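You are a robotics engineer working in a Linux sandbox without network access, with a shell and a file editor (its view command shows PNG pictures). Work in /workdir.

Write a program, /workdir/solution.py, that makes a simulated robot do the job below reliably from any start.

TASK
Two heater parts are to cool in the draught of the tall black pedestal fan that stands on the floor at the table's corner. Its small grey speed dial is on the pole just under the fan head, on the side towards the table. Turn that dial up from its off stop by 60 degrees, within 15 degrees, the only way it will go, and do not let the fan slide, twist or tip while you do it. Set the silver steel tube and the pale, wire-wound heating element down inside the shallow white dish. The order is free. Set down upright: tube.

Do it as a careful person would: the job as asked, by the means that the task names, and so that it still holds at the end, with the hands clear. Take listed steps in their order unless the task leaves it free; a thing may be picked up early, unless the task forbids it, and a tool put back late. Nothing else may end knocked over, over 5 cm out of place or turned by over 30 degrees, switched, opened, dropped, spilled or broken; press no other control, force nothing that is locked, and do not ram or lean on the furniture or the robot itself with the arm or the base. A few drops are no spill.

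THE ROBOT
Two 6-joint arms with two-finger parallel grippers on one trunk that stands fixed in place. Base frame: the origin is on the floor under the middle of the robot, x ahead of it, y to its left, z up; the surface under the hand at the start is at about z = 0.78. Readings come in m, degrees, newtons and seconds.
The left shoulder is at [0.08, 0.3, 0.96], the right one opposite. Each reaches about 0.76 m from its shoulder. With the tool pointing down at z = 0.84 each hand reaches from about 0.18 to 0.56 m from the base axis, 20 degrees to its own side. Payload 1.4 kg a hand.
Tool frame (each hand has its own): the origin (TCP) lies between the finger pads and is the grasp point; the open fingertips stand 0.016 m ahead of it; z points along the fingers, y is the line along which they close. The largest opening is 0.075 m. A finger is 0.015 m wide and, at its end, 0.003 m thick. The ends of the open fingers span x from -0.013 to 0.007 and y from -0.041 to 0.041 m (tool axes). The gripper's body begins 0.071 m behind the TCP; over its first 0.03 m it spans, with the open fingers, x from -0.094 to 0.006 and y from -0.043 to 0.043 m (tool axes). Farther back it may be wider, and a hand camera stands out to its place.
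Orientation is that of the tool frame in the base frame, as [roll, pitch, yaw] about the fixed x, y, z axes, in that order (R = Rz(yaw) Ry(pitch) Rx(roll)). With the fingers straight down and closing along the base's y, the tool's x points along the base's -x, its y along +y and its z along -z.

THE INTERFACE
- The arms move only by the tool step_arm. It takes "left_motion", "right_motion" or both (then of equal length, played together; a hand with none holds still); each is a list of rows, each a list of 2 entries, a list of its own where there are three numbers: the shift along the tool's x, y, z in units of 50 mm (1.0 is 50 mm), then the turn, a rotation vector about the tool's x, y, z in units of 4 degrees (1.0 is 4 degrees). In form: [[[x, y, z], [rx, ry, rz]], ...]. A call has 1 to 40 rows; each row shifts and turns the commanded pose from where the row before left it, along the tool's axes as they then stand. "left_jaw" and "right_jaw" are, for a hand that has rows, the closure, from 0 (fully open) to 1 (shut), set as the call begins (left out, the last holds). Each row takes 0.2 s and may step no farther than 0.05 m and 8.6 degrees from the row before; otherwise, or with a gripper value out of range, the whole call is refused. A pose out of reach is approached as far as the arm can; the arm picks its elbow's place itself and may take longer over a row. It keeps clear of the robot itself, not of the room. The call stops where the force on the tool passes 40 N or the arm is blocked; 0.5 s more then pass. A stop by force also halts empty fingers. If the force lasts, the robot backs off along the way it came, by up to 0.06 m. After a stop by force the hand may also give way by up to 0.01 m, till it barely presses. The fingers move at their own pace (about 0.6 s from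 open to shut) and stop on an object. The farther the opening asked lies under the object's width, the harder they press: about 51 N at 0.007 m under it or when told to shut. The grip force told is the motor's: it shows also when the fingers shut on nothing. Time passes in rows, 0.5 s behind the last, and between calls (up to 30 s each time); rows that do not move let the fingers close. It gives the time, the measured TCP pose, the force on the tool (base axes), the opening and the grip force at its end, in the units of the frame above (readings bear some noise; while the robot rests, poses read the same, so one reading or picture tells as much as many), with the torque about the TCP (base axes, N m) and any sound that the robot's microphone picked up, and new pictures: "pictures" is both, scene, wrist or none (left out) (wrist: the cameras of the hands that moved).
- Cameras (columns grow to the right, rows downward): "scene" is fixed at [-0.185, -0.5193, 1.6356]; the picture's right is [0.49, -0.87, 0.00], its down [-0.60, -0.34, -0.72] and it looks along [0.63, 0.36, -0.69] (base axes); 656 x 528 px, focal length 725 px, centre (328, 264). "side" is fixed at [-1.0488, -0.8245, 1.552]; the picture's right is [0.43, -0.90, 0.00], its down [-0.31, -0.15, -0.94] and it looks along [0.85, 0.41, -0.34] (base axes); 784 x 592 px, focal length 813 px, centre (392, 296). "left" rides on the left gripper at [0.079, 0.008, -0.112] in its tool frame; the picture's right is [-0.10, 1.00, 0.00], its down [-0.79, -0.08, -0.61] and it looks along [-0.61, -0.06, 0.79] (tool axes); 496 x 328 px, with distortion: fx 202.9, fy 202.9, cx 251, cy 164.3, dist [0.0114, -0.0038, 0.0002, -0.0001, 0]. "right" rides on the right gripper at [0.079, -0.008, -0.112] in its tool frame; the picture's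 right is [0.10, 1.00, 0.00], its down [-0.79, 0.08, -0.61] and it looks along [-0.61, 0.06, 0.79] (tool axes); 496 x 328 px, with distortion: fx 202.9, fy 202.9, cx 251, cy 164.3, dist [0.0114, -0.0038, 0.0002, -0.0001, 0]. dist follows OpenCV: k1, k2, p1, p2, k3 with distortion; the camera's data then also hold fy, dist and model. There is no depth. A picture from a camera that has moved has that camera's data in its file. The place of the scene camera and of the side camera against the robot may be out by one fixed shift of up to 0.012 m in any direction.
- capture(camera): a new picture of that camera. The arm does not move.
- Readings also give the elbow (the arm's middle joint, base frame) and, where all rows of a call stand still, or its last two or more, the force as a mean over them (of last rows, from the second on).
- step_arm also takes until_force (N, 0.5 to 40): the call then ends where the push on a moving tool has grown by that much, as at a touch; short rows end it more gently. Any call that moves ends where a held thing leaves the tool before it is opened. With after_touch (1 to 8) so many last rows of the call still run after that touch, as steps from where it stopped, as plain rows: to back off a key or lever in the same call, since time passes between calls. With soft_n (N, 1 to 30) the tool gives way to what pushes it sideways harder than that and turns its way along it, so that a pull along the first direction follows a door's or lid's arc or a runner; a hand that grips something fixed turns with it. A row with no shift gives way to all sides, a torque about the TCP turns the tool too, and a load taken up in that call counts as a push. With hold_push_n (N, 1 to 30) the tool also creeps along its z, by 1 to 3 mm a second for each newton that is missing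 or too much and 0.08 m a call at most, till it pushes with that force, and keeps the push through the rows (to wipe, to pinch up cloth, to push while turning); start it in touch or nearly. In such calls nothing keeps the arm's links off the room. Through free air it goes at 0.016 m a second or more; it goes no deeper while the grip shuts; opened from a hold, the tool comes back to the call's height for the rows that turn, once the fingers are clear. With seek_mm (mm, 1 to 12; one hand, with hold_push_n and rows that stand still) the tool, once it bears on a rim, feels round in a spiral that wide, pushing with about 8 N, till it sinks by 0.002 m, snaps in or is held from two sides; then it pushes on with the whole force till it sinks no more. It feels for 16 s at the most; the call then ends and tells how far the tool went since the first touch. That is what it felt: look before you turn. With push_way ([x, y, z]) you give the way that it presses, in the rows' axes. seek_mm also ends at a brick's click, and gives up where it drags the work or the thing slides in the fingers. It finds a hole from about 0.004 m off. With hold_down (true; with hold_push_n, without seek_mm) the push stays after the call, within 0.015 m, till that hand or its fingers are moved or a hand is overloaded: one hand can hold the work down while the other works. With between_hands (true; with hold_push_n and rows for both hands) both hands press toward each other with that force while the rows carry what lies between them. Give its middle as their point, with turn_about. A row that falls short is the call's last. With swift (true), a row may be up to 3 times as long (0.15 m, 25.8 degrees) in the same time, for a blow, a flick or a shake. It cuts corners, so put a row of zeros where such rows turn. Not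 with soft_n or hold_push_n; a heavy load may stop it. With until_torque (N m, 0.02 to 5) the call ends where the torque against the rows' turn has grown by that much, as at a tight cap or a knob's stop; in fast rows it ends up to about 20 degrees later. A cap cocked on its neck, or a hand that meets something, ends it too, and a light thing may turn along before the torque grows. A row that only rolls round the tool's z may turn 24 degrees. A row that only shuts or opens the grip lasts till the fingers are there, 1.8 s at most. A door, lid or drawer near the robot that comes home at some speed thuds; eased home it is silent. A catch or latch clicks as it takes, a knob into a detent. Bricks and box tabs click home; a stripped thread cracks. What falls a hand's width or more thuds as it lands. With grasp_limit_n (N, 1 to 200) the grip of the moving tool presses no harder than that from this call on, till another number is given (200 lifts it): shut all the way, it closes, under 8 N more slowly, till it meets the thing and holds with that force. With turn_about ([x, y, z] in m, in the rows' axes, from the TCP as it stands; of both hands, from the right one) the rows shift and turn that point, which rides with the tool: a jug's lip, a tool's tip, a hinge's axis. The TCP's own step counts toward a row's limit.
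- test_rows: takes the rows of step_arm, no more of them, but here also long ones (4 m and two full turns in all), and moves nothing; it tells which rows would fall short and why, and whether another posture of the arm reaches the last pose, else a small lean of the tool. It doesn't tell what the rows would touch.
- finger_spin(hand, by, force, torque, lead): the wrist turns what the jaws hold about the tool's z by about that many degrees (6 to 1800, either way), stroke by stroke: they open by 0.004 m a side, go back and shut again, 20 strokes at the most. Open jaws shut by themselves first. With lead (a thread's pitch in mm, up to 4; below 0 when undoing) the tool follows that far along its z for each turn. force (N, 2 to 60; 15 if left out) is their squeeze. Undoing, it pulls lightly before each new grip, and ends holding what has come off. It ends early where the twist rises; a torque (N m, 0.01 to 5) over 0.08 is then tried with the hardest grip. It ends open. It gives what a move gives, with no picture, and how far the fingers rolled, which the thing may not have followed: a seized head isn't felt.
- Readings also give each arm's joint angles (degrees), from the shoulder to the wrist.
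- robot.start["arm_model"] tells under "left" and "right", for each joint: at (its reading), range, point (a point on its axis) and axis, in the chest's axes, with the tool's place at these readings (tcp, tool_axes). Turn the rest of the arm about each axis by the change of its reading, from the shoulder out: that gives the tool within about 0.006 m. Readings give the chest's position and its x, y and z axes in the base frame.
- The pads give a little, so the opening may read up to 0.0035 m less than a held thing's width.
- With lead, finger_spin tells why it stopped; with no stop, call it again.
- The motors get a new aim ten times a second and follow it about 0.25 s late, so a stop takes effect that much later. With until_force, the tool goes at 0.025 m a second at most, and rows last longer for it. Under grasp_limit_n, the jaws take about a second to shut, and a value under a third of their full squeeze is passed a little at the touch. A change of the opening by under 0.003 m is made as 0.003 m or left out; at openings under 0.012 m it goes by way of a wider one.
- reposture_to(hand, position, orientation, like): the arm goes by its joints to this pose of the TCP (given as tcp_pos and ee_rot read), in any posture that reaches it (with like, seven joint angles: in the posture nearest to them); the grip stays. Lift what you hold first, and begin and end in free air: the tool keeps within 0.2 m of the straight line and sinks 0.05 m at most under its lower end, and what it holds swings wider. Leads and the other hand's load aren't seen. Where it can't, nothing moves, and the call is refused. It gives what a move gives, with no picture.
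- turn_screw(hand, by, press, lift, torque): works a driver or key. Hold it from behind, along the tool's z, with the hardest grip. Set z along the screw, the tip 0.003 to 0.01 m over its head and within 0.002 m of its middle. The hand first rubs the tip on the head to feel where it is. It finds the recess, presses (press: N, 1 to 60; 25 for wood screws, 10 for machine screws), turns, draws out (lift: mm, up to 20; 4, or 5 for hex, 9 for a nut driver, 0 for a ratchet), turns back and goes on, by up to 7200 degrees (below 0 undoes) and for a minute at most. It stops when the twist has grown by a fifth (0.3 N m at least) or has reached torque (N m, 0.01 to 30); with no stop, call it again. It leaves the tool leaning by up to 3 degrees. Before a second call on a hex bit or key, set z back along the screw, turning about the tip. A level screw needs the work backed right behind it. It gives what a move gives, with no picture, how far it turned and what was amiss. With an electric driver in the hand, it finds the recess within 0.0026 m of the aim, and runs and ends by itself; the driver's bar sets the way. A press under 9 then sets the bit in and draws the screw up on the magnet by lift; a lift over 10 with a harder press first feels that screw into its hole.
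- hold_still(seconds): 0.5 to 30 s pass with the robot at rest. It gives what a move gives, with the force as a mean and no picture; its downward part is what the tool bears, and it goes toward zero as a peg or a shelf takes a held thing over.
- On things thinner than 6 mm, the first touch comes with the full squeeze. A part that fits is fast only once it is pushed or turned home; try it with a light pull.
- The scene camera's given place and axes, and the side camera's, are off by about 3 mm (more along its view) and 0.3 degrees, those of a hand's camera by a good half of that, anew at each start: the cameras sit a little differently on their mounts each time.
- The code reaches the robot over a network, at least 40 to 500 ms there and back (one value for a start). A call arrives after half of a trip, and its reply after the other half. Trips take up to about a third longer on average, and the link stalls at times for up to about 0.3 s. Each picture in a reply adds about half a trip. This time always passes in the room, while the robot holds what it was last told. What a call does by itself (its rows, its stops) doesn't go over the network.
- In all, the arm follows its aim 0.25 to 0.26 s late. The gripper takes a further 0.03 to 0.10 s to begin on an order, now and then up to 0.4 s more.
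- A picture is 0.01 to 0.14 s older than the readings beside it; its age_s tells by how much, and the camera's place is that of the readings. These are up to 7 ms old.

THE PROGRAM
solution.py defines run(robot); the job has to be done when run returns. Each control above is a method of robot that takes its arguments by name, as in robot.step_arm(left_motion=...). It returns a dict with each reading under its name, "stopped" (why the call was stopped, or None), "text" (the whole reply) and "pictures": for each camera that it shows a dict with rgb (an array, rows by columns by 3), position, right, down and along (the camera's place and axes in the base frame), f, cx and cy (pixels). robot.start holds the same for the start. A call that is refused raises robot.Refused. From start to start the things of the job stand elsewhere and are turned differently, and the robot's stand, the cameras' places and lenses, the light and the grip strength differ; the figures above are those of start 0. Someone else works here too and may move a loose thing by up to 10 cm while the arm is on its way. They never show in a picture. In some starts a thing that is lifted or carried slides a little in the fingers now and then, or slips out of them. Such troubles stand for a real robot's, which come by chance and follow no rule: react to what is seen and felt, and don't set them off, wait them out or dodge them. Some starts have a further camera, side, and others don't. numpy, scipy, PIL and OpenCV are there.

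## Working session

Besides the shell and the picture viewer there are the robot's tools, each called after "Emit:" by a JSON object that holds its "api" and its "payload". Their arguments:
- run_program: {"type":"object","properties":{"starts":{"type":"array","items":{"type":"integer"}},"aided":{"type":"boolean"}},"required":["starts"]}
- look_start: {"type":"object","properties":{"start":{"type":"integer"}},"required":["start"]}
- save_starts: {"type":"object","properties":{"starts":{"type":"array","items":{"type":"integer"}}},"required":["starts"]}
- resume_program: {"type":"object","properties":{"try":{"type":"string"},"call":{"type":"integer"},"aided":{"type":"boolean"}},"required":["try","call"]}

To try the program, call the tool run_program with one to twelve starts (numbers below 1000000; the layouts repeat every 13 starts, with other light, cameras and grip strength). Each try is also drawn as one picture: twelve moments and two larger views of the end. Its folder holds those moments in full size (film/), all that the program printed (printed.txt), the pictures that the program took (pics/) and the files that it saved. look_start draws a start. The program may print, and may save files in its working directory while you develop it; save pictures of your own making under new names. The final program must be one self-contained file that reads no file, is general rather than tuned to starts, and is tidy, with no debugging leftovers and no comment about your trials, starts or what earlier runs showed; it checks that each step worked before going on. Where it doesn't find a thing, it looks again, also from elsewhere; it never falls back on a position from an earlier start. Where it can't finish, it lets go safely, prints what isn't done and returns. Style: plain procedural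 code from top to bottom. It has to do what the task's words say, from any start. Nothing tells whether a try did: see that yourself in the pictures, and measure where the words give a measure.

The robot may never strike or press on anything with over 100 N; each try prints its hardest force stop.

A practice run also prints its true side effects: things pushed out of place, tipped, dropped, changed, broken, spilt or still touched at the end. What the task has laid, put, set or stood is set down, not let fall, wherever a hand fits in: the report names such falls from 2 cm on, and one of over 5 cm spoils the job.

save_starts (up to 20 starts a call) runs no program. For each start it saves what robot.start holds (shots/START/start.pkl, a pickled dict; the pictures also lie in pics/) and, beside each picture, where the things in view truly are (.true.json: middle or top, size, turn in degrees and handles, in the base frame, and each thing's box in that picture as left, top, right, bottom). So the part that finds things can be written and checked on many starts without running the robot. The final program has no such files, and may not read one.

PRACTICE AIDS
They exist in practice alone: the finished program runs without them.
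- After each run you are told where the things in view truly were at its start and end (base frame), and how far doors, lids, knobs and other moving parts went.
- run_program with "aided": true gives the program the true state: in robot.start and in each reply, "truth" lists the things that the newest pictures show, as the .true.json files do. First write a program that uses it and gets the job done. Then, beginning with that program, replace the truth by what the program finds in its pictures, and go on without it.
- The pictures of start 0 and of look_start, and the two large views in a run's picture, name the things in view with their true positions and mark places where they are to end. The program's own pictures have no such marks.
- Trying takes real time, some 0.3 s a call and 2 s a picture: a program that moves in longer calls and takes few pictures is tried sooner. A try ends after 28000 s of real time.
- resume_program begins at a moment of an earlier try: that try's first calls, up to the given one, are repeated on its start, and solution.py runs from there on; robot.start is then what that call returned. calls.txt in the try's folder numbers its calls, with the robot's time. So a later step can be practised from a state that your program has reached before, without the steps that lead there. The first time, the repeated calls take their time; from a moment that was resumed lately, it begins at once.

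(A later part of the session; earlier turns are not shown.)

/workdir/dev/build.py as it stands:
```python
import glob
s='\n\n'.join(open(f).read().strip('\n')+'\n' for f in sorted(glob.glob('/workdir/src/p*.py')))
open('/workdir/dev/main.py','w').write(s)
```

```bash
cd /workdir; cat src/p3.py src/p3b.py
```

```text
# ---------------------------------------------------------------- moving
# The job is one dictionary: the robot, its last reply, the belief, the objects found so far, the part that is held
# with the tool's pose in that part's frame, and for each hand the commanded pose, the way its joints last moved, and
# its joints at the last look.


def start_job(robot):
    reply = robot.start
    return {"robot": robot, "reply": reply, "belief": first_belief(reply), "known": [], "expected": THINGS,
            "held": None, "grip": None, "set down": set(), "fallen": set(), "clicks": 0, "rng": np.random.default_rng(0),
            "command": {hand: read_pose(reply, hand) for hand in HANDS},
            "lean": {hand: np.zeros(6) for hand in HANDS},
            "looked": {hand: solve_joints(hand, read_pose(reply, hand)) for hand in HANDS}}


def place(job, name):
    return place_of(job["belief"][0], name)


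def missing(job):
    return [name for name in job["expected"] if name not in job["known"]]


def forget(job, name):
    job["known"] = [other for other in job["known"] if other != name]


def joints_read(job, hand):
    return solve_joints(hand, read_pose(job["reply"], hand))


def tool_pose(job, hand):
    return true_pose(job["belief"][0], hand, read_pose(job["reply"], hand))


def opening_of(job, hand):
    return job["reply"][hand + "_width"]


def load_of(job, slide=0.0):
    """Balls in the tool frame that cover the held part, also if it should slide down so far in the fingers."""
    if job["held"] is None:
        return None
    balls = np.vstack([thing_balls(job["held"]) - [0, 0, drop, 0] for drop in {0, slide}])
    return np.c_[carry(inverse(job["grip"]), balls[:, :3]), balls[:, 3]]


def own_body(job, hand):
    other = HANDS[hand == "right"]
    return [DECK, MAST] + arm_obstacles(other, joints_read(job, other), 0.03)


def surroundings(job, hand, room):
    """All that an arm must keep clear of. While a thing is missing, it may stand anywhere on the bench."""
    obstacles = obstacles_of(job["belief"][0], [name for name in job["known"] if name != job["held"]], room)
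    if "bench" in job["known"] and missing(job):
        obstacles.append(block(place(job, "bench"), [0, -BENCH_WIDTH, 0], [2.5, 0, TUBE_HEIGHT + DISH_FLOOR], room))
    return obstacles + own_body(job, hand)


def reach_margin(job, hand, poses):
    """The joints at these poses, and by how many degrees they keep within reach; one less for each missing mm."""
    q = solve_joints(hand, poses)
    margin = np.minimum(joint_margin(q), joint_margin(reading_joints(job["belief"][0], hand, poses)))
    return q, margin - 1000 * apart(link_frames(hand, q)[3], poses)[0]


def leeway(job, hand, poses, opening):
    """How far the arm keeps from its surroundings at these poses (-1 where it cannot reach), and its joints there."""
    q, margin = reach_margin(job, hand, poses)
    free = np.full(margin.shape, -1.0)
    if np.any(margin > 4):
        free[margin > 4] = clearance(hand, q[margin > 4], opening, surroundings(job, hand, 0), load_of(job))
    return free, q


def send(job, hand, poses, opening=None, **options):
    """Command these poses, one a row unless a step is too long for that. Returns why the arm stopped, or None."""
    poses = np.concatenate([job["command"][hand][None], poses])
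    metres, degrees = apart(poses[:-1], poses[1:])
    parts = np.maximum(metres / 0.048, degrees / 8.3).astype(int) + 1
    poses = np.concatenate([between(a, b, np.arange(1, n + 1) / n) for a, b, n in zip(poses, poses[1:], parts)])
    if opening is not None:
        options[hand + "_jaw"] = float(np.clip(1 - opening / FULL_OPENING, 0, 1))
    for batch in np.array_split(poses, (len(poses) + 39) // 40):
        steps = inverse(np.concatenate([job["command"][hand][None], batch[:-1]])) @ batch
        rows = np.stack([steps[:, :3, 3] / 0.05, np.degrees(rotvec(steps[:, :3, :3])) / 4], 1).tolist()
        try:
            job["reply"] = reply = job["robot"].step_arm(**{hand + "_motion": rows}, **options)
        except job["robot"].Refused:
            return "refused"
        job["clicks"] += "click" in str(reply.get("heard"))
        lost = reply["stopped"] or "out of reach" in reply["text"] or apart(batch[-1], read_pose(reply, hand))[0] > 0.05
        job["command"][hand] = read_pose(reply, hand) if lost else batch[-1]
        if lost:
            debug("lost", job=job, hand=hand)
            return reply["stopped"] or "fell short"
    return None


def dead_band(hand, q):
    """How far each joint trails its command, in degrees: friction grows with the lever that a joint bears."""
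    upper, fore, wrist, tool = (f[:2, 3] for f in link_frames(hand, q))
    levers = np.linalg.norm(tool - np.array([upper, fore, wrist]), axis=1)
    return np.r_[0.2, [0, 0.25, 0.3] + levers * [1.35, 0.6, 1.6], 0.3, 0.25]


def follow(job, hand, poses, speed=0.1, **options):
    """Lead the tool through these true poses, with a soft start and stop and with friction made up for."""
    q = np.vstack([joints_read(job, hand), reading_joints(job["belief"][0], hand, poses)])
    path = link_frames(hand, q)[3]
    metres, degrees = apart(path[:-1], path[1:])
    way = np.r_[0, np.cumsum(np.maximum(metres, degrees * max(0.003, speed / 30)) + 1e-9)]
    count = int(np.ceil(way[-1] / (speed * 0.2))) + 2
    ramp = np.minimum(np.minimum(np.arange(count), np.arange(count)[::-1]) + 0.7, 2)
    q = np.stack([np.interp(np.r_[0, np.cumsum(ramp)] / ramp.sum() * way[-1], way, c) for c in q.T], -1)
    lean, aims = job["lean"][hand], []
    sag = solve_joints(hand, job["command"][hand]) - q[0] - lean * dead_band(hand, q[0])
    for before, after in zip(q, q[1:]):
        lean = np.clip(lean + (after - before) / 0.15, -1, 1)
        aims.append(after + sag + lean * dead_band(hand, after))
    job["lean"][hand] = lean
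    return send(job, hand, link_frames(hand, np.clip(aims, JOINT_LOW + 3, JOINT_HIGH))[3], **options)


def glide(job, hand, goal, speed=0.08, **options):
    return follow(job, hand, between(tool_pose(job, hand), goal, np.linspace(0.1, 1, 10)), speed, **options)


def settle(job, hand, goal, within=0.002, tries=3):
    """Lead the soft arm on until it has come to the goal; ease off if it is held up. Returns the distance that is left."""
    for _ in range(tries):
        metres, degrees = apart(tool_pose(job, hand), goal)
        if (metres < within and degrees < 1.5) or glide(job, hand, goal, 0.04):
            break
        short = (goal - tool_pose(job, hand))[:3, 3]
        if np.linalg.norm(short) > 0.009 + 0.15 * metres:
            send(job, hand, shift(-short) @ job["command"][hand][None])
            break
    return apart(tool_pose(job, hand), goal)[0]


def set_jaws(job, hand, opening, rows=3, **options):
    return send(job, hand, np.array([job["command"][hand]] * rows), opening, **options)


def travel(job, hand, goal, room=0.015, speed=0.18, **options):
    """Go to a pose round the obstacles. Returns whether the arm got there."""
    start, end = solve_joints(hand, np.array([tool_pose(job, hand), goal]))
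    path = plan_joint_path(hand, start, end, opening_of(job, hand), surroundings(job, hand, room), load_of(job, 0.025))
    return path is not None and not follow(job, hand, path, speed, **options)


def rise(job, hand):
    """Take the hand up and back in a straight line, just far enough to have room."""
    now = tool_pose(job, hand)
    back, up = combos(np.arange(0, 0.101, 0.02), np.arange(0, 0.161, 0.02))
    offsets = up[:, None] * Z + back[:, None] * unit((arm_base(hand) - now[:3, 3]) * [1, 1, 0])
    free = leeway(job, hand, shift(np.linspace(0, offsets, 7)) @ now, opening_of(job, hand))[0]
    worth = np.minimum(free[-1], 0.035) + 5 * np.minimum(free.min(0) - min(free[0, 0], 0.01), 0) - 0.05 * up - 0.08 * back
    if np.argmax(worth) > 0:
        glide(job, hand, shift(offsets[np.argmax(worth)]) @ now)


# ---------------------------------------------------------------- looking


def photograph(job, hand, pictures="wrist"):
    """New pictures, with the arm at rest. The slack of its joints has changed by as much as they have moved."""
    send(job, hand, job["command"][hand][None], pictures=pictures)
    q = joints_read(job, hand)
    keep = min(0.9, np.exp(-np.linalg.norm(q - job["looked"][hand]) / 40))
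    job["belief"] = loosen(job["belief"], SLOT[hand][6:12], keep, SLACK * np.sqrt(1 - keep ** 2))
    job["looked"][hand] = q
    return [make_view(job["reply"], name) for name in job["reply"]["pictures"]]


def camera_mount(job, hand):
    """The hand's camera in its tool frame."""
    start = job["robot"].start
    return inverse(read_pose(start, hand)) @ camera_frame(start["pictures"][hand])


def aim_camera(job, hand, target, eyes, above):
    """Tool poses, at random rolls, that put the camera at these places with the target in view, at least so many
    degrees above the middle of the picture, where the fingers end."""
    ahead, rng = unit(target - eyes), job["rng"]
    right = unit(np.cross(rng.normal(size=eyes.shape), ahead))
    rot = np.stack([right, np.cross(ahead, right), ahead], -1)
    rot = rot @ turn(X, -rng.uniform(above, 24 + above / 3, len(eyes))) @ turn(Y, rng.uniform(-25, 25, len(eyes)))
    return frame(rot, eyes) @ inverse(camera_mount(job, hand))


def go_to_view(job, hand, target, eyes, merits, room, posture=None, above=0):
    """Bring the camera to the best of these places that has room and needs no strange posture."""
    poses = aim_camera(job, hand, target, eyes, above)
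    free, q = leeway(job, hand, poses, opening_of(job, hand))
    strange = np.linalg.norm((q - (joints_read(job, hand) if posture is None else posture)) * [1, 1, 1, 1, 1, 0.5], axis=1)
    worth = merits - strange / 120 + 60 * np.minimum(free - room, 0) + np.minimum(joint_margin(q) - 20, 0) / 30
    return any(travel(job, hand, poses[i], room / 2) for i in np.argsort(-worth)[:4] if free[i] > room / 2)
# ---------------------------------------------------------------- finding the objects

FRESH = {name: [metres, metres, degrees, 0.0003, 0.05, 0.05] for name, metres, degrees in
         (("bench", 0.02, 2), ("fan", 0.015, 6), ("dish", 0.01, 5), ("element", 0.008, 6), ("tube", 0.008, 5))}
LEANING = [0.008, 0.008, 6, 0.004, 4, 4]
CONVINCING = {"bench": 0.45, "fan": 0.4, "dish": 0.55, "element": 0.58, "tube": 0.5}


def guess_bench(belief, views):
    """Where the corner of a pale, colourless top fits best into a plan of the room at table height."""
    cells = np.stack(combos(*[np.arange(-130, 131) / 100] * 2, [TABLE_Z]), -1).reshape(261, 261, 3)
    plan = 0
    for view in views:
        low, high = view["image"].min(-1), view["image"].max(-1)
        pale = np.clip((low - 1.5 * (high - low) - np.percentile(high, 95) + 0.7) / 0.2, -1, 1)
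        plan = plan + sample((pale * view["free"]).astype(np.float32), project(view, camera_of(belief[0], view), cells))
    plan, pattern, options = plan.clip(-0.3, 1), np.full((140, 43), -1, np.float32), []
    pattern[20:, :33] = 1
    for yaw in range(-90, 91, 2):
        turned = (cells @ turn(Z, yaw).T)[..., :2]
        scores = cv2.filter2D(sample(plan, turned[..., ::-1] * 100 + 130), -1, pattern, None, (33, 20), 0, cv2.BORDER_CONSTANT)
        scores[np.linalg.norm(turned, axis=-1) > 0.8] = 0
        options.append((scores.max(), *turned.reshape(-1, 2)[np.argmax(scores)], yaw))
    corner, nearby = flat(*max(options)[1:]), combos(np.arange(-0.3, 0.31, 0.02), [-0.02, 0, 0.02], [-3, 0, 3])
    return [values_of(corner), *search(belief, views, "bench", values_of(corner @ flat(*nearby, 0)), 0.02, 3)]


def guess_fan(belief, views):
    """Places for the fan: on the floor near the bench's corner, facing the bench."""
    x, y, swing = combos(np.arange(-0.4, 0.8, 0.025), np.arange(0.1, 0.8, 0.025), np.arange(-45, 46, 15))
    poses = place_of(belief[0], "bench") @ flat(x, y, np.degrees(np.arctan2(-0.18 - y, 0.5 - x)) + swing, -TABLE_Z)
    places = search(belief, views, "fan", values_of(poses), 0.025, 12, 3)
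    return [*places, *values_of(pose_of(places[0]) @ flat(0, 0, [-30, -15, 15, 30], 0))]


def bench_spots(state, step, swing):
    """A grid of frames over the part of the bench that is within reach."""
    x, y, yaw = combos(np.arange(0, 0.9, step), np.arange(-0.005, 0.015 - BENCH_WIDTH, -step), np.arange(0, 180, 1.5 * swing))
    spots = place_of(state, "bench") @ flat(x, y, yaw, 0)
    return spots[np.min([apart(spots, shift(arm_base(hand)))[0] for hand in HANDS], 0) < 0.88]


def resting(state, name, poses, known):
    """A part's poses, raised where it is on the floor of the dish, and how far its middle line keeps from the things."""
    line = carry(poses, thing_balls(name)[:, :3])
    if "dish" in known:
        lowest = carry(inverse(place_of(state, "dish")), line[np.arange(len(line)), line[..., 2].argmin(1)])
        poses = shift(DISH_FLOOR * Z * np.all(np.abs(lowest[:, :2]) < DISH_HALF, 1, keepdims=True)) @ poses
    return poses, gap(obstacles_of(state, known, 0)[1:], line + 0.003 * Z, 0)


def guess_thing(belief, views, name, known):
    """Places for a loose thing on the bench or in the dish, clear of the known ones."""
    step, swing = {"dish": (0.016, 8), "tube": (0.008, 180), "element": (0.012, 10)}[name]
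    poses = bench_spots(belief[0], step, swing)
    if name != "dish":
        poses, room = resting(belief[0], name, poses, known)
        poses = poses[room > 0.003]
    return search(belief, views, name, values_of(poses), step, swing)


def guess_fallen(belief, views, name, known):
    """Places for a part that lies or leans on something. A tube keeps the top end that it was last thought to have."""
    spots, guesses = bench_spots(belief[0], 0.012, 10), []
    beside = spots[resting(belief[0], name, spots @ lying(name), known)[1] < 0.02]
    leaning = (beside[:, None] @ lying(name, np.r_[-62:-11:10, 12:63:10])).reshape(-1, 4, 4)
    for poses, most in ((spots @ lying(name), 1), (leaning, 0.024)):
        poses, room = resting(belief[0], name, poses, known)
        guesses += search(belief, views, name, values_of(poses[(room > 0.01) & (room < most)]), 0.012, 10)
    poses = pose_of(np.array(guesses))
    if name == "tube":
        poses[poses[:, :3, 2] @ place_of(belief[0], name)[:3, 2] < 0] @= END_FOR_END
    return list(values_of(poses))


def spread_of(name, values):
    """The doubt about a place that has just been guessed."""
    return LEANING if np.any(np.abs(np.sin(np.radians(2 * values[4:]))) > 0.15) else FRESH[name]


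def find(belief, views, name, known, fallen):
    """The state in which an object shows best in these pictures, and how many of its edges are found there: none, if
    it is not convincing."""
    if name in THINGS:
        views = [unexplained(belief[0], view, [other for other in known if other != "fan"]) for view in views]
        guesses = guess_thing(belief, views, name, known) + (guess_fallen(belief, views, name, known) if fallen else [])
    else:
        guesses = guess_fan(belief, views) if name == "fan" else guess_bench(belief, views)
    if belief[0][SLOT[name]].any():
        guesses.append(belief[0][SLOT[name]])
    fits = [align(assume(belief, SLOT[name], guess, spread_of(name, guess)), views, [name], known + [name]) for guess in guesses]
    for (state, _), _, tally in sorted(fits, key=lambda fit: -fit[1]):
        found, visible = tally[name]
        dark = darkness(state, views, name, known) if name in PARTS and not toppled(name, place_of(state, name)) else 1
        debug("find", name, state[SLOT[name]], round(_), tally[name].round(), round(float(dark), 2), [round(f[1]) for f in fits])
        if found > max(25, CONVINCING[name] * visible) and dark > 0.5:
            return state, found
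    return belief[0], 0


def study(job, views, wanted=()):
    """Bring the belief up to these pictures: search for the wanted objects that are missing or fit poorly, and give
    up the things that have left their places. Returns the names of the objects that show well."""
    before, untried, hints = job["belief"], [name for name in wanted if name != job["held"]], []
    while True:
        known = job["known"]
        names = [name for name in known if name != job["held"]]
        job["belief"], _, tally = align(before, views, names, known, hints) if names else (before, 0, {})
        debug("tally", {name: t.round().tolist() for name, t in tally.items()})
        for name in [name for name in untried if name not in tally or tally[name][0] < 0.7 * tally[name][1] - 5]:
            if name != "bench" and "bench" not in known:
                return []
            untried.remove(name)
            others = [other for other in known if other != name]
            state, found = find((job["belief"][0], job["belief"][1] + 0.1 * before[1]), views, name, others, name in job["fallen"])
            if found > 1.25 * tally.get(name, [0])[0] + 5:
                before = assume(before, SLOT[name], state[SLOT[name]], spread_of(name, state[SLOT[name]]))
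                job["known"], hints = others + [name], [state]
                break
        else:
            gone = [name for name in THINGS if name in wanted and name in names and tally[name][0] < 0.35 * tally[name][1] - 5]
            if not gone:
                return [name for name in names if tally[name][0] > max(12, 0.38 * tally[name][1])]
            job["known"] = [name for name in known if name not in gone]


def look(job, hand, wanted=(), pictures="wrist"):
    """Take pictures and study them. Returns the names of the objects that show well."""
    views = photograph(job, hand, pictures)
    for name in THINGS:
        job["belief"] = loosen(job["belief"], SLOT[name][:3], 1, [0.001, 0.001, 0.5])
    if holding(job, hand):
        carried = values_of(tool_pose(job, hand) @ inverse(job["grip"]))
        job["belief"] = assume(job["belief"], SLOT[job["held"]], carried, FRESH[job["held"]])
    return study(job, views, wanted)


def nearest_hand(point):
    return min(HANDS, key=lambda hand: np.linalg.norm(point - arm_base(hand)))


def look_down_at(job, hand, target, wanted):
    """Look at a place on the bench from above, and with the fixed cameras."""
    offsets = job["rng"].uniform([-0.3, -0.3, 0.2], [0.3, 0.3, 0.34], (8000, 3))
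    rise(job, hand)
    go_to_view(job, hand, target, target + offsets, -8 * np.linalg.norm(offsets[:, :2], axis=1), 0.035)
    return look(job, hand, wanted, "both")


def find_room(job):
    """Find the bench and the fan, and then make sure of them with the hand that is farther from the bench."""
    start = job["reply"]
    views = [make_view(start, name) for name in start["pictures"]]
    for attempt in range(4):
        study(job, views, OBJECTS[:2])
        if "fan" in job["known"]:
            break
        for hand in HANDS:
            glide(job, hand, shift(0.015 * Z) @ tool_pose(job, hand) @ frame(turn(Z, (-1) ** attempt * 20), 0 * Z))
        views = photograph(job, "left") + photograph(job, "right", "both")
    else:
        return False
    hand = HANDS[nearest_hand(place(job, "bench")[:3, 3]) == "right"]
    target = carry(place(job, "fan"), np.array([[0.05, 0, 1.08]]))
    eyes = arm_base(hand) + job["rng"].uniform([0.05, -0.3, -0.1], [0.45, 0.3, 0.2], (8000, 3))
    if go_to_view(job, hand, target, eyes, -10 * np.abs(np.linalg.norm(eyes - target, axis=1) - 0.5), 0.045):
        views = views + photograph(job, hand)
    rough = job["belief"], job["known"]
    job["belief"], job["known"] = first_belief(start), []
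    for name in OBJECTS[:2]:
        job["belief"] = assume(job["belief"], SLOT[name], rough[0][0][SLOT[name]], FRESH[name])
    study(job, views, OBJECTS)
    if "fan" not in job["known"]:
        job["belief"], job["known"] = rough
    return True


def find_things(job, hand):
    """Search for the loose things that are missing, first where they were last seen and then twice along the bench;
    give up those that are nowhere to be seen. A part that is not found in the first round may have fallen over."""
    along = np.array([[0.08, -0.1, 0], [0.35, -0.12, 0], [0.15, -0.25, 0], [0.55, -0.15, 0], [0.35, -0.25, 0]])
    last_seen = [place(job, name)[:3, 3] * [1, 1, 0] + TABLE_Z * Z for name in missing(job) if place(job, name)[2, 3] > 0]
    for _ in range(2):
        for target in 2 * last_seen + list(carry(place(job, "bench"), along)):
            if missing(job):
                look_down_at(job, hand, target, missing(job))
        job["fallen"] |= set(missing(job)) & set(PARTS)
    job["expected"] = [name for name in THINGS if name in job["known"]]


def close_views(job, hand, middle, directions):
    """Pictures of a point from close by, as nearly from these directions as the arm can manage."""
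    views, offsets = [], job["rng"].uniform(-0.2, 0.2, (30000, 3))
    for direction in directions:
        misses = np.linalg.norm(offsets - 0.165 * unit(direction), axis=1)
        rise(job, hand)
        if go_to_view(job, hand, middle, middle + offsets[misses < 0.14], -40 * misses[misses < 0.14], 0.025):
            views += photograph(job, hand)
    return views or photograph(job, hand)


def reorient(job, name, change):
    values = values_of(place(job, name) @ change)
    job["belief"] = assume(job["belief"], SLOT[name], values, np.multiply(spread_of(name, values), 0.25))


def examine_tube(job, hand):
    """Look closely at the toppled tube, from its ends and from above, to fix its place and tell its foot from its top."""
    evidence = 0
    for _ in range(3):
        pose = place(job, "tube")
        directions = pose[:3, 1] + np.outer([0.8, -0.8, 0.1, -0.1], pose[:3, 2])
        views = close_views(job, hand, carry(pose, TUBE_HEIGHT / 2 * Z[None]), directions)
        forget(job, "tube")
        study(job, views, ["tube"])
        if "tube" not in job["known"] or not toppled("tube", place(job, "tube")):
            return
        evidence += sum(groove_depth(job["belief"][0], view, False) - groove_depth(job["belief"][0], view, True) for view in views)
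        debug("grooves", [[round(float(groove_depth(job["belief"][0], view, top)), 2) for top in (False, True)] for view in views])
        if abs(evidence) > 0.25:
            break
    reorient(job, "tube", END_FOR_END if evidence < 0 else np.eye(4))


def examine_element(job, hand):
    """Whether the element has rolled over in its fall, so that its terminals are no longer on top. If they are on a
    side, that side is made its -y side."""
    pose = place(job, "element")
    views = close_views(job, hand, carry(pose, ELEMENT_HALF[2] * Z[None]), Z + np.outer([1.2, 0, -1.2], pose[:3, 1]))
    study(job, views, ["element"])
    scores = np.fmax.reduce([brassiness(job["belief"][0], view, job["known"]) for view in views])
    face = np.argmax(np.nan_to_num(scores, nan=0.11).max(1))
    debug("brass", face, scores.round(2).tolist())
    reorient(job, "element", flat(0, 0, 180 * (face == 1), 0))
    return face > 0
```

```bash
cd /workdir; cat src/p4.py src/p5.py src/p6.py src/p9.py
```

```text
# ---------------------------------------------------------------- the dial
# The cage leaves no room in front of the dial, so the hand takes it by the rim from the side and swings round its axis.

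DIAL_TURN, DIAL_STROKE, DIAL_OPENING = 60, 22, 0.044


def dial_grip(job, side, swing, back=0.0):
    """The tool at the dial's rim, swung the way that turns it up; side 1 is the side of the OFF mark."""
    level = frame(turn(Z, -17 * side) @ np.array([-X, side * Z, side * Y]).T, [DIAL_OUT + 0.002, -side * (back + 0.001), 0])
    return place(job, "fan") @ frame(turn(X, -np.asarray(swing)), DIAL_Z * Z) @ level


def choose_dial_grip(job):
    """The hand, the side and the middle angle of the stroke that has the most room."""
    options, swings = [], np.arange(-25, 26, 2.5)
    for hand in HANDS:
        for side in (1, -1):
            poses = np.array([dial_grip(job, side, swings, back) for back in (0, 0.04, 0.08)])
            free, q = leeway(job, hand, poses, DIAL_OPENING)
            worth = (free + 0.0002 * np.minimum(joint_margin(q), 20)).min(0) - 0.003 * np.abs(q[0, :, 4]) / 45
            options += [(worth[i - 4:i + 5].min(), hand, side, swings[i]) for i in range(4, len(swings) - 4)]
    return max(options)


def watch_fan(job, hand):
    """Look at the fan with a hand's camera. Returns the picture, or None if the fan was not recognised in it."""
    views = photograph(job, hand)
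    belief, _, tally = align(job["belief"], views, ["fan"], job["known"])
    found, visible = tally["fan"]
    debug("fan", tally["fan"].round(), belief[0][SLOT["fan"]], belief[0][SLOT[hand]][:12].round(1))
    if found < max(12, 0.4 * visible):
        return None
    job["belief"] = belief
    return views[0]


def go_to_dial_view(job, hand, side, room):
    """Bring the camera to where it sees the face of the dial."""
    fan, knob = place(job, "fan"), np.array([DIAL_OUT, 0, DIAL_Z])
    offsets = job["rng"].uniform([0.02, 0.05, -0.12], [0.13, 0.24, 0.14], (12000, 3)) * [1, -side, 1]
    merits = np.log(offsets[:, 0] / (offsets ** 2).sum(1)) + 3 * offsets[:, 2]
    posture = solve_joints(hand, dial_grip(job, side, 0, 0.05))
    return go_to_view(job, hand, carry(fan, knob[None]), carry(fan, knob + offsets), merits, room, posture, 13)


def pointer_angle(job, view):
    """The angle from OFF at which a bright line best matches the dial's face, and how well it does (up to 1; 0 if a
    finger is in the way). Smooth shading is taken out of both, as the face is glossy."""
    eye, face = eyes_of(job["belief"][0], view, "fan"), DIAL_OUT + DIAL_HALF + 0.0011
    disc = project(view, eye, facing(lathe(*[(r, face) for r in np.linspace(0.002, 0.0075, 12)]), DIAL_Z))
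    angles, line = np.arange(-15, 196), beads([face, -0.002, 0], [face, -0.0105, 0], 12)
    lines = project(view, eye, carry(frame(turn(X, -angles), DIAL_Z * Z), line))
    patterns = np.exp(-((disc - lines[:, :, None]) ** 2).sum(-1) / 2).sum(1)
    u, v = (disc - disc.mean(0)).T
    shading = np.linalg.qr(np.transpose([u ** i * v ** j for i in range(5) for j in range(5 - i)]))[0]
    seen, patterns = (unit(a - a @ shading @ shading.T) for a in (sample(view["image"], disc).mean(-1), patterns))
    return angles[np.argmax(patterns @ seen)], (patterns @ seen).max() * sample(view["free"], disc).min()


def read_dial(job, hand, side):
    """The dial's angle as its pointer shows it, or None."""
    for _ in range(6):
        view = watch_fan(job, hand) if go_to_dial_view(job, hand, side, 0.015) else None
        if view is not None:
            angle, sureness = pointer_angle(job, view)
            debug("pointer", angle, sureness)
            if sureness > 0.55:
                return angle
    return None


def stroke_dial(job, hand, side, middle, degrees):
    """Turn the dial by this much in short strokes. Returns how much of it the hand has made with a good grip."""
    count = int(np.ceil(abs(1.04 * degrees) / DIAL_STROKE))
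    swings = middle + np.linspace(-0.52, 0.52, 9) * degrees / count
    if not travel(job, hand, dial_grip(job, side, swings[0], 0.08), 0.01):
        return 0
    for back in (0.035, 0):
        if watch_fan(job, hand) is None or glide(job, hand, dial_grip(job, side, swings[0], back), 0.04):
            glide(job, hand, dial_grip(job, side, swings[0], 0.08))
            return 0
    watch_fan(job, hand)
    made, swing = 0, swings[0]
    for _ in range(count):
        if swing != swings[0] and follow(job, hand, dial_grip(job, side, swings[::-1][1:]), 0.04):
            break
        swing = swings[0]
        settle(job, hand, dial_grip(job, side, swing))
        set_jaws(job, hand, 0, 6, grasp_limit_n=30)
        debug("shut", job=job, hand=hand, goal=dial_grip(job, side, swing))
        held = abs(opening_of(job, hand) - 2 * DIAL_RADIUS) < 0.005
        if held:
            held, swing = not follow(job, hand, dial_grip(job, side, swings[1:]), 0.03), swings[-1]
        debug("swung", job=job, hand=hand, goal=dial_grip(job, side, swing))
        set_jaws(job, hand, DIAL_OPENING)
        if not held:
            break
        made += degrees / count
    glide(job, hand, dial_grip(job, side, swing, 0.08), 0.05)
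    return made


def turn_dial(job):
    """Returns what is amiss, or None."""
    worth, hand, side, _ = choose_dial_grip(job)
    if worth < -0.02:
        return "no hand reaches the dial"
    set_jaws(job, hand, DIAL_OPENING, 1)
    if not any(go_to_dial_view(job, hand, side, 0.035) and watch_fan(job, hand) for _ in range(4)):
        return "the dial was not found"
    angle = 0
    for _ in range(5):
        clicks = job["clicks"]
        made = stroke_dial(job, hand, side, choose_dial_grip(job)[3], DIAL_TURN - angle)
        seen, in_detent = read_dial(job, hand, side), job["clicks"] > clicks
        if seen is None and not in_detent:
            return "the dial's pointer could not be read"
        angle = angle + made if seen is None else seen
        if abs(angle - DIAL_TURN) < (20 if in_detent else 7):
            return None
    return f"the dial stands at about {angle:.0f} degrees"
# ---------------------------------------------------------------- choosing the grips and the spots
# A step takes a part to the dish, or to a spot on the bench where it can be gripped better. There a toppled tube may be
# laid on its side, and an element that has rolled over is set on an edge, from which it tips on to its next face.
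# Eight numbers from -1 to 1 choose how: the tool's tilt, the grip's place along the part, the side that the tool comes
# from, the spot's x, y and yaw, the sidestep and the skew.

PART_WIDTH = {"element": 0.028, "tube": 2 * TUBE_RADIUS}
TAKE_ROOM, LEAVE_ROOM, HOVER, GRIP_FORCE = 0.028, 0.02, 0.07, 25
MARGINS = {"fan": (0.012, 0.05), "bench": (0.005, 0.035), "dish": (0.002, 0.025), "element": (0.004, 0.035), "tube": (0.005, 0.04)}


def grip_of(name, goal, pose, choice):
    """The tool's pose in the frame of a part that stands or lies like this."""
    tilt, along, side = 70 * choice[..., 0], choice[..., 1:2], 180 * choice[..., 2]
    if name == "element":
        height = 0.029 if goal == "edge" else 0.022
        return frame(turn(Z, 180 * np.round(side / 180)) @ turn(Y, 180 - tilt), 0.03 * along * X + height * Z)
    if toppled(name, pose):
        way = np.where(side < 0, -1, 1)
        return frame(turn(Z, -90 * way) @ turn(Y, 180 - way * (90 + tilt)), (0.052 + 0.035 * along) * Z + 0.004 * Y)
    return frame(turn(Z, side) @ turn(Y, 180 - tilt), (0.064 + 0.018 * along) * Z)


def open_grip(job, name, goal, pose, choice):
    """The tool's pose in the part's frame before the jaws shut, and their opening. A fallen part may lie against
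    something: they then come down off its middle and draw it away. One that lies crosswise far out can only be taken
    askew, to be brought nearer."""
    grip, opening = grip_of(name, goal, pose, choice), PART_WIDTH[name] + TAKE_ROOM
    sidestep = 0.02 if toppled(name, pose) else 0.01 * (name == "element" and name in job["fallen"])
    if goal == "nearer":
        grip[..., :3, :3], opening = turn(Y if name == "tube" else Z, 45 * choice[..., 7]) @ grip[..., :3, :3], FULL_OPENING
    return grip @ shift(sidestep * choice[..., 6:7] * Y), opening


def spot_of(job, name, goal, choice):
    x, y, yaw = np.moveaxis(choice[..., 3:6], -1, 0)
    if goal == "dish":
        return place(job, goal) @ flat(0.07 * x, 0.05 * y, 180 * yaw, DISH_FLOOR)
    spot = place(job, "bench") @ flat(0.35 + 0.27 * x, 0.1 * y - 0.18, 180 * yaw, 0)
    return spot @ {"bench": np.eye(4), "side": lying(name), "nearer": lying(name), "edge": ON_EDGE}[goal]


def backed(pose, metres):
    """The tool drawn back from a pose: between straight up and along its fingers, or along them if one is underneath."""
    return shift(metres * unit(Z * (np.abs(pose[..., 2:3, 1]) < 0.6) - pose[..., :3, 2])) @ pose


def strains(job, hand, steps, choices):
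    """For each row of choices, how tight each of its margins is: 0 is ample, 1 is the least that will do."""
    def strain(margin, least, ample):
        return np.maximum(ample - margin, 0) / (ample - least)

    def room_from(other, centres, radii):
        return gap(object_obstacles(other, np.eye(4), 0), carry(inverse(where[other]), centres), radii)

    where, rows = {name: place(job, name) for name in job["known"]}, []
    for index, ((name, goal), choice) in enumerate(zip(steps, np.swapaxes(choices, 0, 1))):
        in_hand, others = index == 0 and name == job["held"], [other for other in where if other != name]
        grip = job["grip"] if in_hand else grip_of(name, goal, where[name], choice)
        spot, balls = spot_of(job, name, goal, choice), thing_balls(name)
        start, jaws = open_grip(job, name, goal, where[name], choice)
        ends = [(spot @ grip, PART_WIDTH[name] + LEAVE_ROOM, 0.05)] + [(where[name] @ start, jaws, 0.07)] * (not in_hand)
        for pose, opening, back in ends:
            poses = np.array([pose, shift(HOVER * Z) @ pose, backed(pose, back)])
            q, margin = reach_margin(job, hand, poses)
            centres, radii = body_balls(hand, q, opening)
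            fingertips = np.linalg.norm(centres - poses[..., None, :3, 3], axis=-1, keepdims=True) < 0.045
            rows += [strain(margin.min(0), 5, 35), strain(gap(own_body(job, hand), centres, radii).min(0), 0, 0.04)]
            for other in others:
                points = centres + 0.025 * Z * fingertips if other == "bench" else centres
                rows.append(strain(room_from(other, points, radii).min(0), *MARGINS[other]))
        if goal == "nearer" and not in_hand:
            way_in = np.array([backed(where[name] @ start, back) for back in (0, 0.012, 0.024)])
            fingers = hand_balls(hand, jaws)
            rows.append(strain(room_from(name, carry(way_in, fingers[:, :3]), fingers[:, 3]).min(0), 0, 0.015))
        for other in [other for other in others if other in THINGS and other != goal]:
            rows.append(strain(room_from(other, carry(spot, balls[:, :3]), balls[:, 3]), *MARGINS[other]))
        walls = wall_gap(inverse(where["dish"]) @ spot, name)
        rows.append(strain(walls, 0.004, 0.028) if goal == "dish" else strain(-walls, 0, 0.05))
        rows += [0.7 * np.abs(choice[:, 1]), 0.8 * np.abs(choice[:, 6])]
        where[name] = spot @ inverse(ON_EDGE) @ shift(2 * ELEMENT_HALF * Y) if goal == "edge" else spot
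    return np.transpose(rows)


def choose(job, hand, steps, seed=None, rounds=50):
    """Breed the best choices for these steps. Returns their cost, their tightest strain, and themselves."""
    rng = job["rng"]
    brood = rng.uniform(-1, 1, (600, len(steps), 8)) if seed is None else seed[None]
    pool, costs = brood[:0], np.zeros(0)
    for niche in np.linspace(0.9 if seed is None else 0, -0.3, rounds):
        pool, costs = np.concatenate([pool, brood]), np.r_[costs, (strains(job, hand, steps, brood) ** 3).sum(1)]
        pool, costs = pool[np.argsort(costs)[:200]], np.sort(costs)[:200]
        outdone = np.tril(np.abs(pool[:, None] - pool).max((2, 3)) < niche, -1).any(1)
        pool, costs = pool[~outdone][:24], costs[~outdone][:24]
        parents = np.where(rng.random((200, len(steps))) < 0.15, *rng.integers(len(pool), size=(2, 200, 1)))
        sizes = np.exp(rng.uniform(-4, 0.3, (200, len(steps), 1))) * (rng.random((200, len(steps), 8)) < 0.4)
        brood = pool[parents, np.arange(len(steps))] + sizes * rng.normal(size=sizes.shape)
        brood[..., 2::3] = (brood[..., 2::3] + 1) % 2 - 1
        brood = brood.clip(-1, 1)
    return costs[0], strains(job, hand, steps, pool[:1]).max(), pool[0]


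def plan_roll(job, hand):
    steps = [("element", "edge"), ("element", "dish")]
    _, tightest, choices = choose(job, hand, steps)
    debug("roll", round(tightest, 2), choices.round(2).tolist())
    return (steps, choices) if tightest < 1.1 else None


def plan_steps(job, hand, parts):
    """The steps and choices that get these parts, or else one of them, into the dish with the most room; None if there
    is too little."""
    direct = [[(name, "dish") for name in order] for order in sorted({tuple(parts), tuple(parts[::-1])})]
    stages = [(name, "bench") for name in parts] + [(name, "side") for name in parts if toppled(name, place(job, name))]
    plans = []
    for starts in ([[]], [[stage] for stage in stages], [[(name, "nearer")] for name in parts if name in job["fallen"]]):
        for steps in [start + rest for start in starts for rest in direct]:
            cost, tightest, choices = choose(job, hand, steps)
            debug("plan", steps, round(cost, 2), round(tightest, 2), choices.round(2).tolist())
            plans.append((cost + 0.8 * len(steps) + 0.3 * (steps[-1][0] == "element"), tightest, steps, choices))
        cost, tightest, steps, choices = min(plans, key=lambda plan: plan[0] + 5 * (plan[1] > 1))
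        if tightest < 0.85:
            break
    if tightest < 1.1:
        return steps, choices
    return None if len(parts) == 1 else plan_steps(job, hand, parts[:1]) or plan_steps(job, hand, parts[1:])
# ---------------------------------------------------------------- taking a part and setting it down


def near(a, b, metres, degrees):
    distance, angle = apart(a, b)
    return distance < metres and angle < degrees


def holding(job, hand):
    """Whether the part is still between the fingers. One that has slipped out must be searched for."""
    name = job["held"]
    if name is not None and opening_of(job, hand) < PART_WIDTH[name] - 0.008:
        debug("dropped", job=job, hand=hand)
        below = np.r_[tool_pose(job, hand)[:2, 3], 0, TABLE_Z, 0, 0]
        job["held"], job["belief"] = None, assume(job["belief"], SLOT[name], below, FRESH[name])
        job["fallen"].add(name)
        forget(job, name)
    return job["held"] is not None


def squared(name, grip):
    """The grip as it is once the jaws have centred the part and lined it up with themselves."""
    closing = unit(grip[:3, 1] * ([1, 1, 0] if name == "tube" else Y))
    return frame(rotmat(np.cross(grip[:3, 1], closing)) @ grip[:3, :3], grip[:3, 3] - closing * (closing @ grip[:3, 3]))


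def take(job, hand, name, aim, choice):
    """Grip a part and lift it. Returns whether it hangs in the fingers. A toppled tube shows too poorly from close by
    to be searched for afresh."""
    grip, opening = open_grip(job, name, aim, place(job, name), choice)
    planned, wanted = place(job, name) @ grip, [] if toppled(name, place(job, name)) else [name]
    set_jaws(job, hand, opening)
    if not travel(job, hand, backed(planned, 0.07)):
        return False
    for back in (0.035, 0):
        seen = name in look(job, hand, wanted) or not wanted
        goal = place(job, name) @ grip
        debug("take", back, seen, job=job, hand=hand, goal=goal)
        if not seen or not near(goal, planned, 0.02, 10) or settle(job, hand, backed(goal, back), 0.003) > 0.007:
            break
    else:
        set_jaws(job, hand, 0, 7, grasp_limit_n=GRIP_FORCE)
        debug("shut", job=job, hand=hand, goal=goal)
        if -0.006 < opening_of(job, hand) - PART_WIDTH[name] < (0.03 if aim == "nearer" else 0.006):
            job["held"], job["grip"] = name, squared(name, inverse(place(job, name)) @ tool_pose(job, hand))
            job["set down"].discard(name)
            glide(job, hand, shift(HOVER * Z) @ goal, 0.05)
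            debug("lifted", job=job, hand=hand, goal=goal)
            return holding(job, hand)
        set_jaws(job, hand, opening)
    glide(job, hand, backed(planned, 0.07), 0.05)
    forget(job, name)
    return False


def ferry(job, hand, goal):
    """Carry the held part on a level way well within the bench, so that it cannot fall far; failing that, on any way."""
    now, steps = tool_pose(job, hand), np.linspace(0, 1, 25)
    level = link_frames(hand, np.linspace(*solve_joints(hand, np.array([now, goal])), len(steps)))[3] @ inverse(job["grip"])
    level[:, :3, 3] = np.linspace(level[0, :3, 3], level[-1, :3, 3], len(steps))
    bends = np.stack(combos(*[np.linspace(-0.15, 0.15, 11)] * 2, [0.012, 0.035, 0.06]), -1)
    ways = shift(np.sin(np.pi * steps)[:, None] * bends[:, None]) @ level
    free = leeway(job, hand, ways @ job["grip"], opening_of(job, hand))[0]
    x, y, _ = np.moveaxis(carry(inverse(place(job, "bench")), ways[..., :3, 3]), -1, 0)
    costs = (np.maximum(1 - free / 0.035, 0) ** 2 + 5 * np.maximum(0.1 - np.minimum(x, -y), 0)).mean(1) + np.abs(bends) @ [0.3, 0.3, 5]
    costs[free.min(1) < min(0.015, free[0, 0] - 0.002, free[0, -1] - 0.002)] = np.inf
    debug("ferry", bends[np.argmin(costs)], costs.min().round(2), free[np.argmin(costs)].min().round(3))
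    if costs.min() < np.inf and free[0, -1] > 0:
        follow(job, hand, ways[np.argmin(costs)] @ job["grip"])
    else:
        travel(job, hand, goal, 0.008, 0.1)


def lower_to_touch(job, hand, goal):
    """Lower the held part in short steps until it bears on something, which is early if it has slid in the fingers;
    then ease off. Returns whether it does."""
    height, lag = (tool_pose(job, hand) - goal)[2, 3], 0
    for _ in range(16):
        aim = min(height - 0.009, 0.045)
        stopped = glide(job, hand, shift(aim * Z) @ goal, 0.03)
        height = (tool_pose(job, hand) - goal)[2, 3]
        debug("down", round(aim * 1000), job=job, hand=hand, goal=goal)
        lag = lag + height - aim if height - aim > 0.004 else 0
        if stopped or not holding(job, hand) or height < -0.02:
            break
        if lag > 0.005 + min(max(height - 0.004, 0), 0.006):
            send(job, hand, shift((lag - 0.003) * Z) @ job["command"][hand][None])
            return True
    return False


def let_go(job, hand, spot):
    name, values = job["held"], np.r_[values_of(tool_pose(job, hand) @ inverse(job["grip"]))[:3], values_of(spot)[3:]]
    job["held"], job["belief"] = None, assume(job["belief"], SLOT[name], values, FRESH[name])
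    job["set down"].add(name)
    if spot[2, 2] > 0.99:
        job["fallen"].discard(name)
    set_jaws(job, hand, opening_of(job, hand) + LEAVE_ROOM - 0.002, 4)
    debug("open", job=job, hand=hand)
    glide(job, hand, backed(tool_pose(job, hand), 0.06), 0.04)
    if name == "element" and name in job["fallen"]:
        forget(job, name)


def put(job, hand, steps, choices):
    """Carry the held part to its spot, watching the dish, and set it down; failing that, where it was taken."""
    origin, touching = place(job, steps[0][0]), False
    for attempt in range(14):
        dish = place(job, "dish")
        look(job, hand, ["dish"], "both")
        if job["held"] is None:
            return
        moved = "dish" not in job["known"] or not near(dish, place(job, "dish"), 0.012, 6)
        if touching and (attempt > 9 or not moved):
            break
        if touching:
            glide(job, hand, shift(HOVER * Z) @ tool_pose(job, hand), 0.05)
        if moved and attempt < 9:
            look_down_at(job, hand, place(job, "dish")[:3, 3], THINGS)
            find_things(job, hand)
        if not holding(job, hand):
            return
        spot = origin
        if "dish" in job["known"] and attempt < 9:
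            if attempt == 0 or strains(job, hand, steps, choices[None]).max() > 0.95:
                _, tightest, choices = choose(job, hand, steps, choices, 15)
                if tightest > 1.1:
                    _, tightest, choices = choose(job, hand, steps)
                debug("spot", tightest, choices.round(2).tolist())
            if strains(job, hand, steps, choices[None]).max() < 1.2:
                spot = spot_of(job, *steps[0], choices[0])
        goal = spot @ job["grip"]
        debug("put", attempt, job=job, hand=hand, goal=goal)
        touching = near(shift(HOVER * Z) @ goal, tool_pose(job, hand), 0.025, 15) and lower_to_touch(job, hand, goal)
        if not touching and holding(job, hand):
            low = (goal - tool_pose(job, hand))[2, 3] + HOVER
            if low > 0.02:
                glide(job, hand, shift(low * Z) @ tool_pose(job, hand), 0.05)
            ferry(job, hand, shift(HOVER * Z) @ goal)
    else:
        lower_to_touch(job, hand, shift((origin @ job["grip"] - tool_pose(job, hand))[2, 3] * Z) @ tool_pose(job, hand))
    if holding(job, hand):
        let_go(job, hand, spot)


def in_dish(job, name):
    if name not in job["known"] or "dish" not in job["known"]:
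        return False
    pose = inverse(place(job, "dish")) @ place(job, name)
    return wall_gap(pose, name) > -0.004 and pose[2, 2] > 0.98 and pose[2, 3] < DISH_FLOOR + 0.005


def move_parts(job, hand):
    """Set both parts down in the dish, and see them there."""
    doubts = 0
    for attempt in range(14):
        find_things(job, hand)
        if "dish" not in job["known"]:
            return
        look_down_at(job, hand, place(job, "dish")[:3, 3], THINGS)
        if "tube" in job["known"] and toppled("tube", place(job, "tube")) and not missing(job):
            examine_tube(job, hand)
        rolled = "element" in job["fallen"] & set(job["known"]) and not missing(job) and examine_element(job, hand)
        if missing(job):
            continue
        parts = [name for name in PARTS if name in job["known"] and not (in_dish(job, name) and name in job["set down"])]
        if not parts or doubts > 1:
            return
        plan = (rolled and attempt < 9 and plan_roll(job, hand)) or plan_steps(job, hand, parts)
        if plan is None:
            doubts += 1
            for name in parts:
                forget(job, name)
        elif take(job, hand, *plan[0][0], plan[1][0]):
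            put(job, hand, *plan)


# ---------------------------------------------------------------- the job


def withdraw(job, hand):
    home = shift(0.05 * Z) @ read_pose(job["robot"].start, hand)
    rise(job, hand)
    if leeway(job, hand, home[None], opening_of(job, hand))[0][0] > 0.04:
        travel(job, hand, home)


def do_job(job):
    """Returns a list of what is not done. The dial comes last, so that no hand works long beside the running fan."""
    if not find_room(job):
        return ["the bench and the fan were not found, so nothing was touched"]
    hand = nearest_hand(carry(place(job, "bench"), np.array([[0.3, -0.18, 0]]))[0])
    move_parts(job, hand)
    dial_hand = choose_dial_grip(job)[1]
    amiss = turn_dial(job)
    withdraw(job, dial_hand)
    move_parts(job, hand)
    withdraw(job, hand)
    return [amiss] * bool(amiss) + [f"the {name} is not set down in the dish" for name in PARTS if not in_dish(job, name)]


def run(robot):
    amiss = do_job(start_job(robot))
    print("Not done: " + "; ".join(amiss) if amiss else "Done: both parts are in the dish and the dial is turned up.")
def debug(*a, job=None, hand=None, goal=None):
    if job is not None:
        r = job["reply"]
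        a += ("t", r["t"], r["stopped"], "F", r[hand + "_contact_force"], "w", r[hand + "_width"], r[hand + "_finger_force"], r.get("heard", ""))
        if goal is not None:
            now = tool_pose(job, hand)
            a += ("off", ((now[:3, 3] - goal[:3, 3]) * 1000).round(1), round(float(apart(goal, now)[1]), 1))
    print(*a, file=open("debug.txt", "a"))
```

```bash
cd /workdir/dev; python build.py; cat show.py; (time python ft.py 0 2 1 > /tmp/ft0.txt 2>&1 &  time python ft.py 1 2 1 > /tmp/ft1.txt 2>&1; wait); cat /tmp/ft0.txt /tmp/ft1.txt
```

```text
from tv import *
def loadrun(run):
    return pickle.load(open(f'/workdir/runs/{run}/log.pkl','rb')),pickle.load(open(f'/workdir/runs/{run}/looks.pkl','rb'))
if __name__=='__main__':
    L,K=loadrun(sys.argv[1]); ims=[]
    for a in sys.argv[2:]:
        i,_,cam=a.partition(':'); k=K[int(i)]; r=L[k['call']][2]
        cam=cam or [h for h in HANDS if h in r['pictures']][0]
        im=overlay(make_view(r,cam),k['state'],k['known'],k=1.0 if cam not in HANDS else 1.2); cv2.putText(im,a,(5,20),0,.6,(0,255,255)); ims.append(im)
    cv2.imwrite('/workdir/v/a.png',grid(ims,min(3,len(ims))))
Still running in the background as job /tmp/bash_jobs.1000/17c28b880fcc (pid 8625).
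```

```bash
cat /tmp/ft0.txt /tmp/ft1.txt; cat /tmp/bash_jobs.1000/17c28b880fcc/stderr; cat /workdir/dev/tv.py
```

```text
014_start10 2e:2 5e:1 8e:1 11e:1 14e:1 17e:0 20e:0 23e:0
015_start10 2e:2
016_start0 21:FALSE61 25:FALSE43
016_start12 7:- 10e:12 18e:2 22e:1 25:FALSE52 28e:2 31:13 34e:FALSE16 38e:1 43e:14 45e:1 49e:3 53e:1 55e:14 59e:1 64e:14 66e:FALSE17 71e:4 73e:1 77e:FALSE15 79e:2
016_start4 
016_start5 20:FALSE24 23:FALSE50 26:- 29e:- 31:FALSE22 34:FALSE117 36:- 38:- 40:FALSE65 43:FALSE25 46:FALSE24 49:- 52e:FALSE68 54:FALSE23 57:FALSE29 60:FALSE36
016_start8 13:6 22e:3
024_start46 2e:- 5e:FALSE90 9:4 12e:- 15e:- 18e:6 20e:FALSE129 25e:6
014_start10 0:1 3:2 6:1 9:1 12:1 15:1 18:1 21:2
015_start10 0:1 9e:1
016_start0 23e:FALSE174 27e:3
016_start12 8:FALSE284 11e:2 20:1 23e:1 27e:1 29e:1 33e:8 36:0 41:2 44e:FALSE15 47:13 51:11 54e:14 57:2 62:FALSE21 65e:1 69:FALSE20 72e:4 75:1 78e:FALSE15
016_start4 
016_start5 19:- 22e:- 25e:- 27:FALSE24 30:- 33e:FALSE133 35e:FALSE315 37:- 39:- 42e:- 45e:- 48e:- 50:FALSE50 53e:- 56e:- 59e:- 62e:FALSE90
016_start8 15e:6
024_start46 0:FALSE180 3:FALSE68 6e:FALSE109 11e:5 13:FALSE69 16:FALSE25 19e:FALSE128 23:FALSE62

real	11m16.407s
user	10m48.511s
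sys	0m2.491s

real	12m23.625s
user	12m6.063s
sys	0m2.892s
import main
from main import *
from lib import truth, load, grid, gam, room2base
import pickle, time, sys
np.set_printoptions(precision=3,suppress=True,linewidth=220)
def truth_places(T):
    R,t=room2base(T); n=R@np.array([0.5,-0.8660254,0]); pole=np.array(T['dial']['centre'])-0.0455*n; c=R@[0.25,-0.2597,0]+t
    P={'fan':np.r_[pole[:2],np.degrees(np.arctan2(n[1],n[0]))],'bench':np.r_[c[:2],np.degrees(np.arctan2(R[1,0],R[0,0]))]}
    for k in THINGS:
        if k in T: P[k]=np.r_[T[k]['centre'][:2],T[k]['yaw']]
    P={k:np.r_[v,0 if k=='fan' else TABLE_Z,0,0] for k,v in P.items()}
    return P
def err(name,a,b):
    per={'dish':180,'element':180,'tube':1e-9}.get(name,360)
    return np.r_[(a[:2]-b[:2])*1000,(a[2]-b[2]+per/2)%per-per/2]
def overlay(view,state,names,k=1,known=None):
    im=cv2.resize(gam(np.clip(np.exp(view['image'])-10,0,255)[:,:,::-1],0.7),None,fx=k,fy=k,interpolation=cv2.INTER_CUBIC)
    im[cv2.resize(view['free'],None,fx=k,fy=k)<0.5]//=2
    for n in names:
        e=visible_edges(state,view,n,known or names)
        if not len(e): continue
        p,nn,o,w=find_edges(view,eyes_of(state,view,n),e,2)
        for a,ww in zip(p,w*np.exp(-(o/1.5)**2)): cv2.circle(im,((a+0.5)*k-0.5).round().astype(int).tolist(),1,(0,255,0) if ww>0.4 else (0,0,255),-1 if k>1 else 1)
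    return im
```

```bash
cd /workdir/dev; python show.py 024_start46 0 0:scene 3 5 6 13 16 19 23
```

```text
(no output)
```

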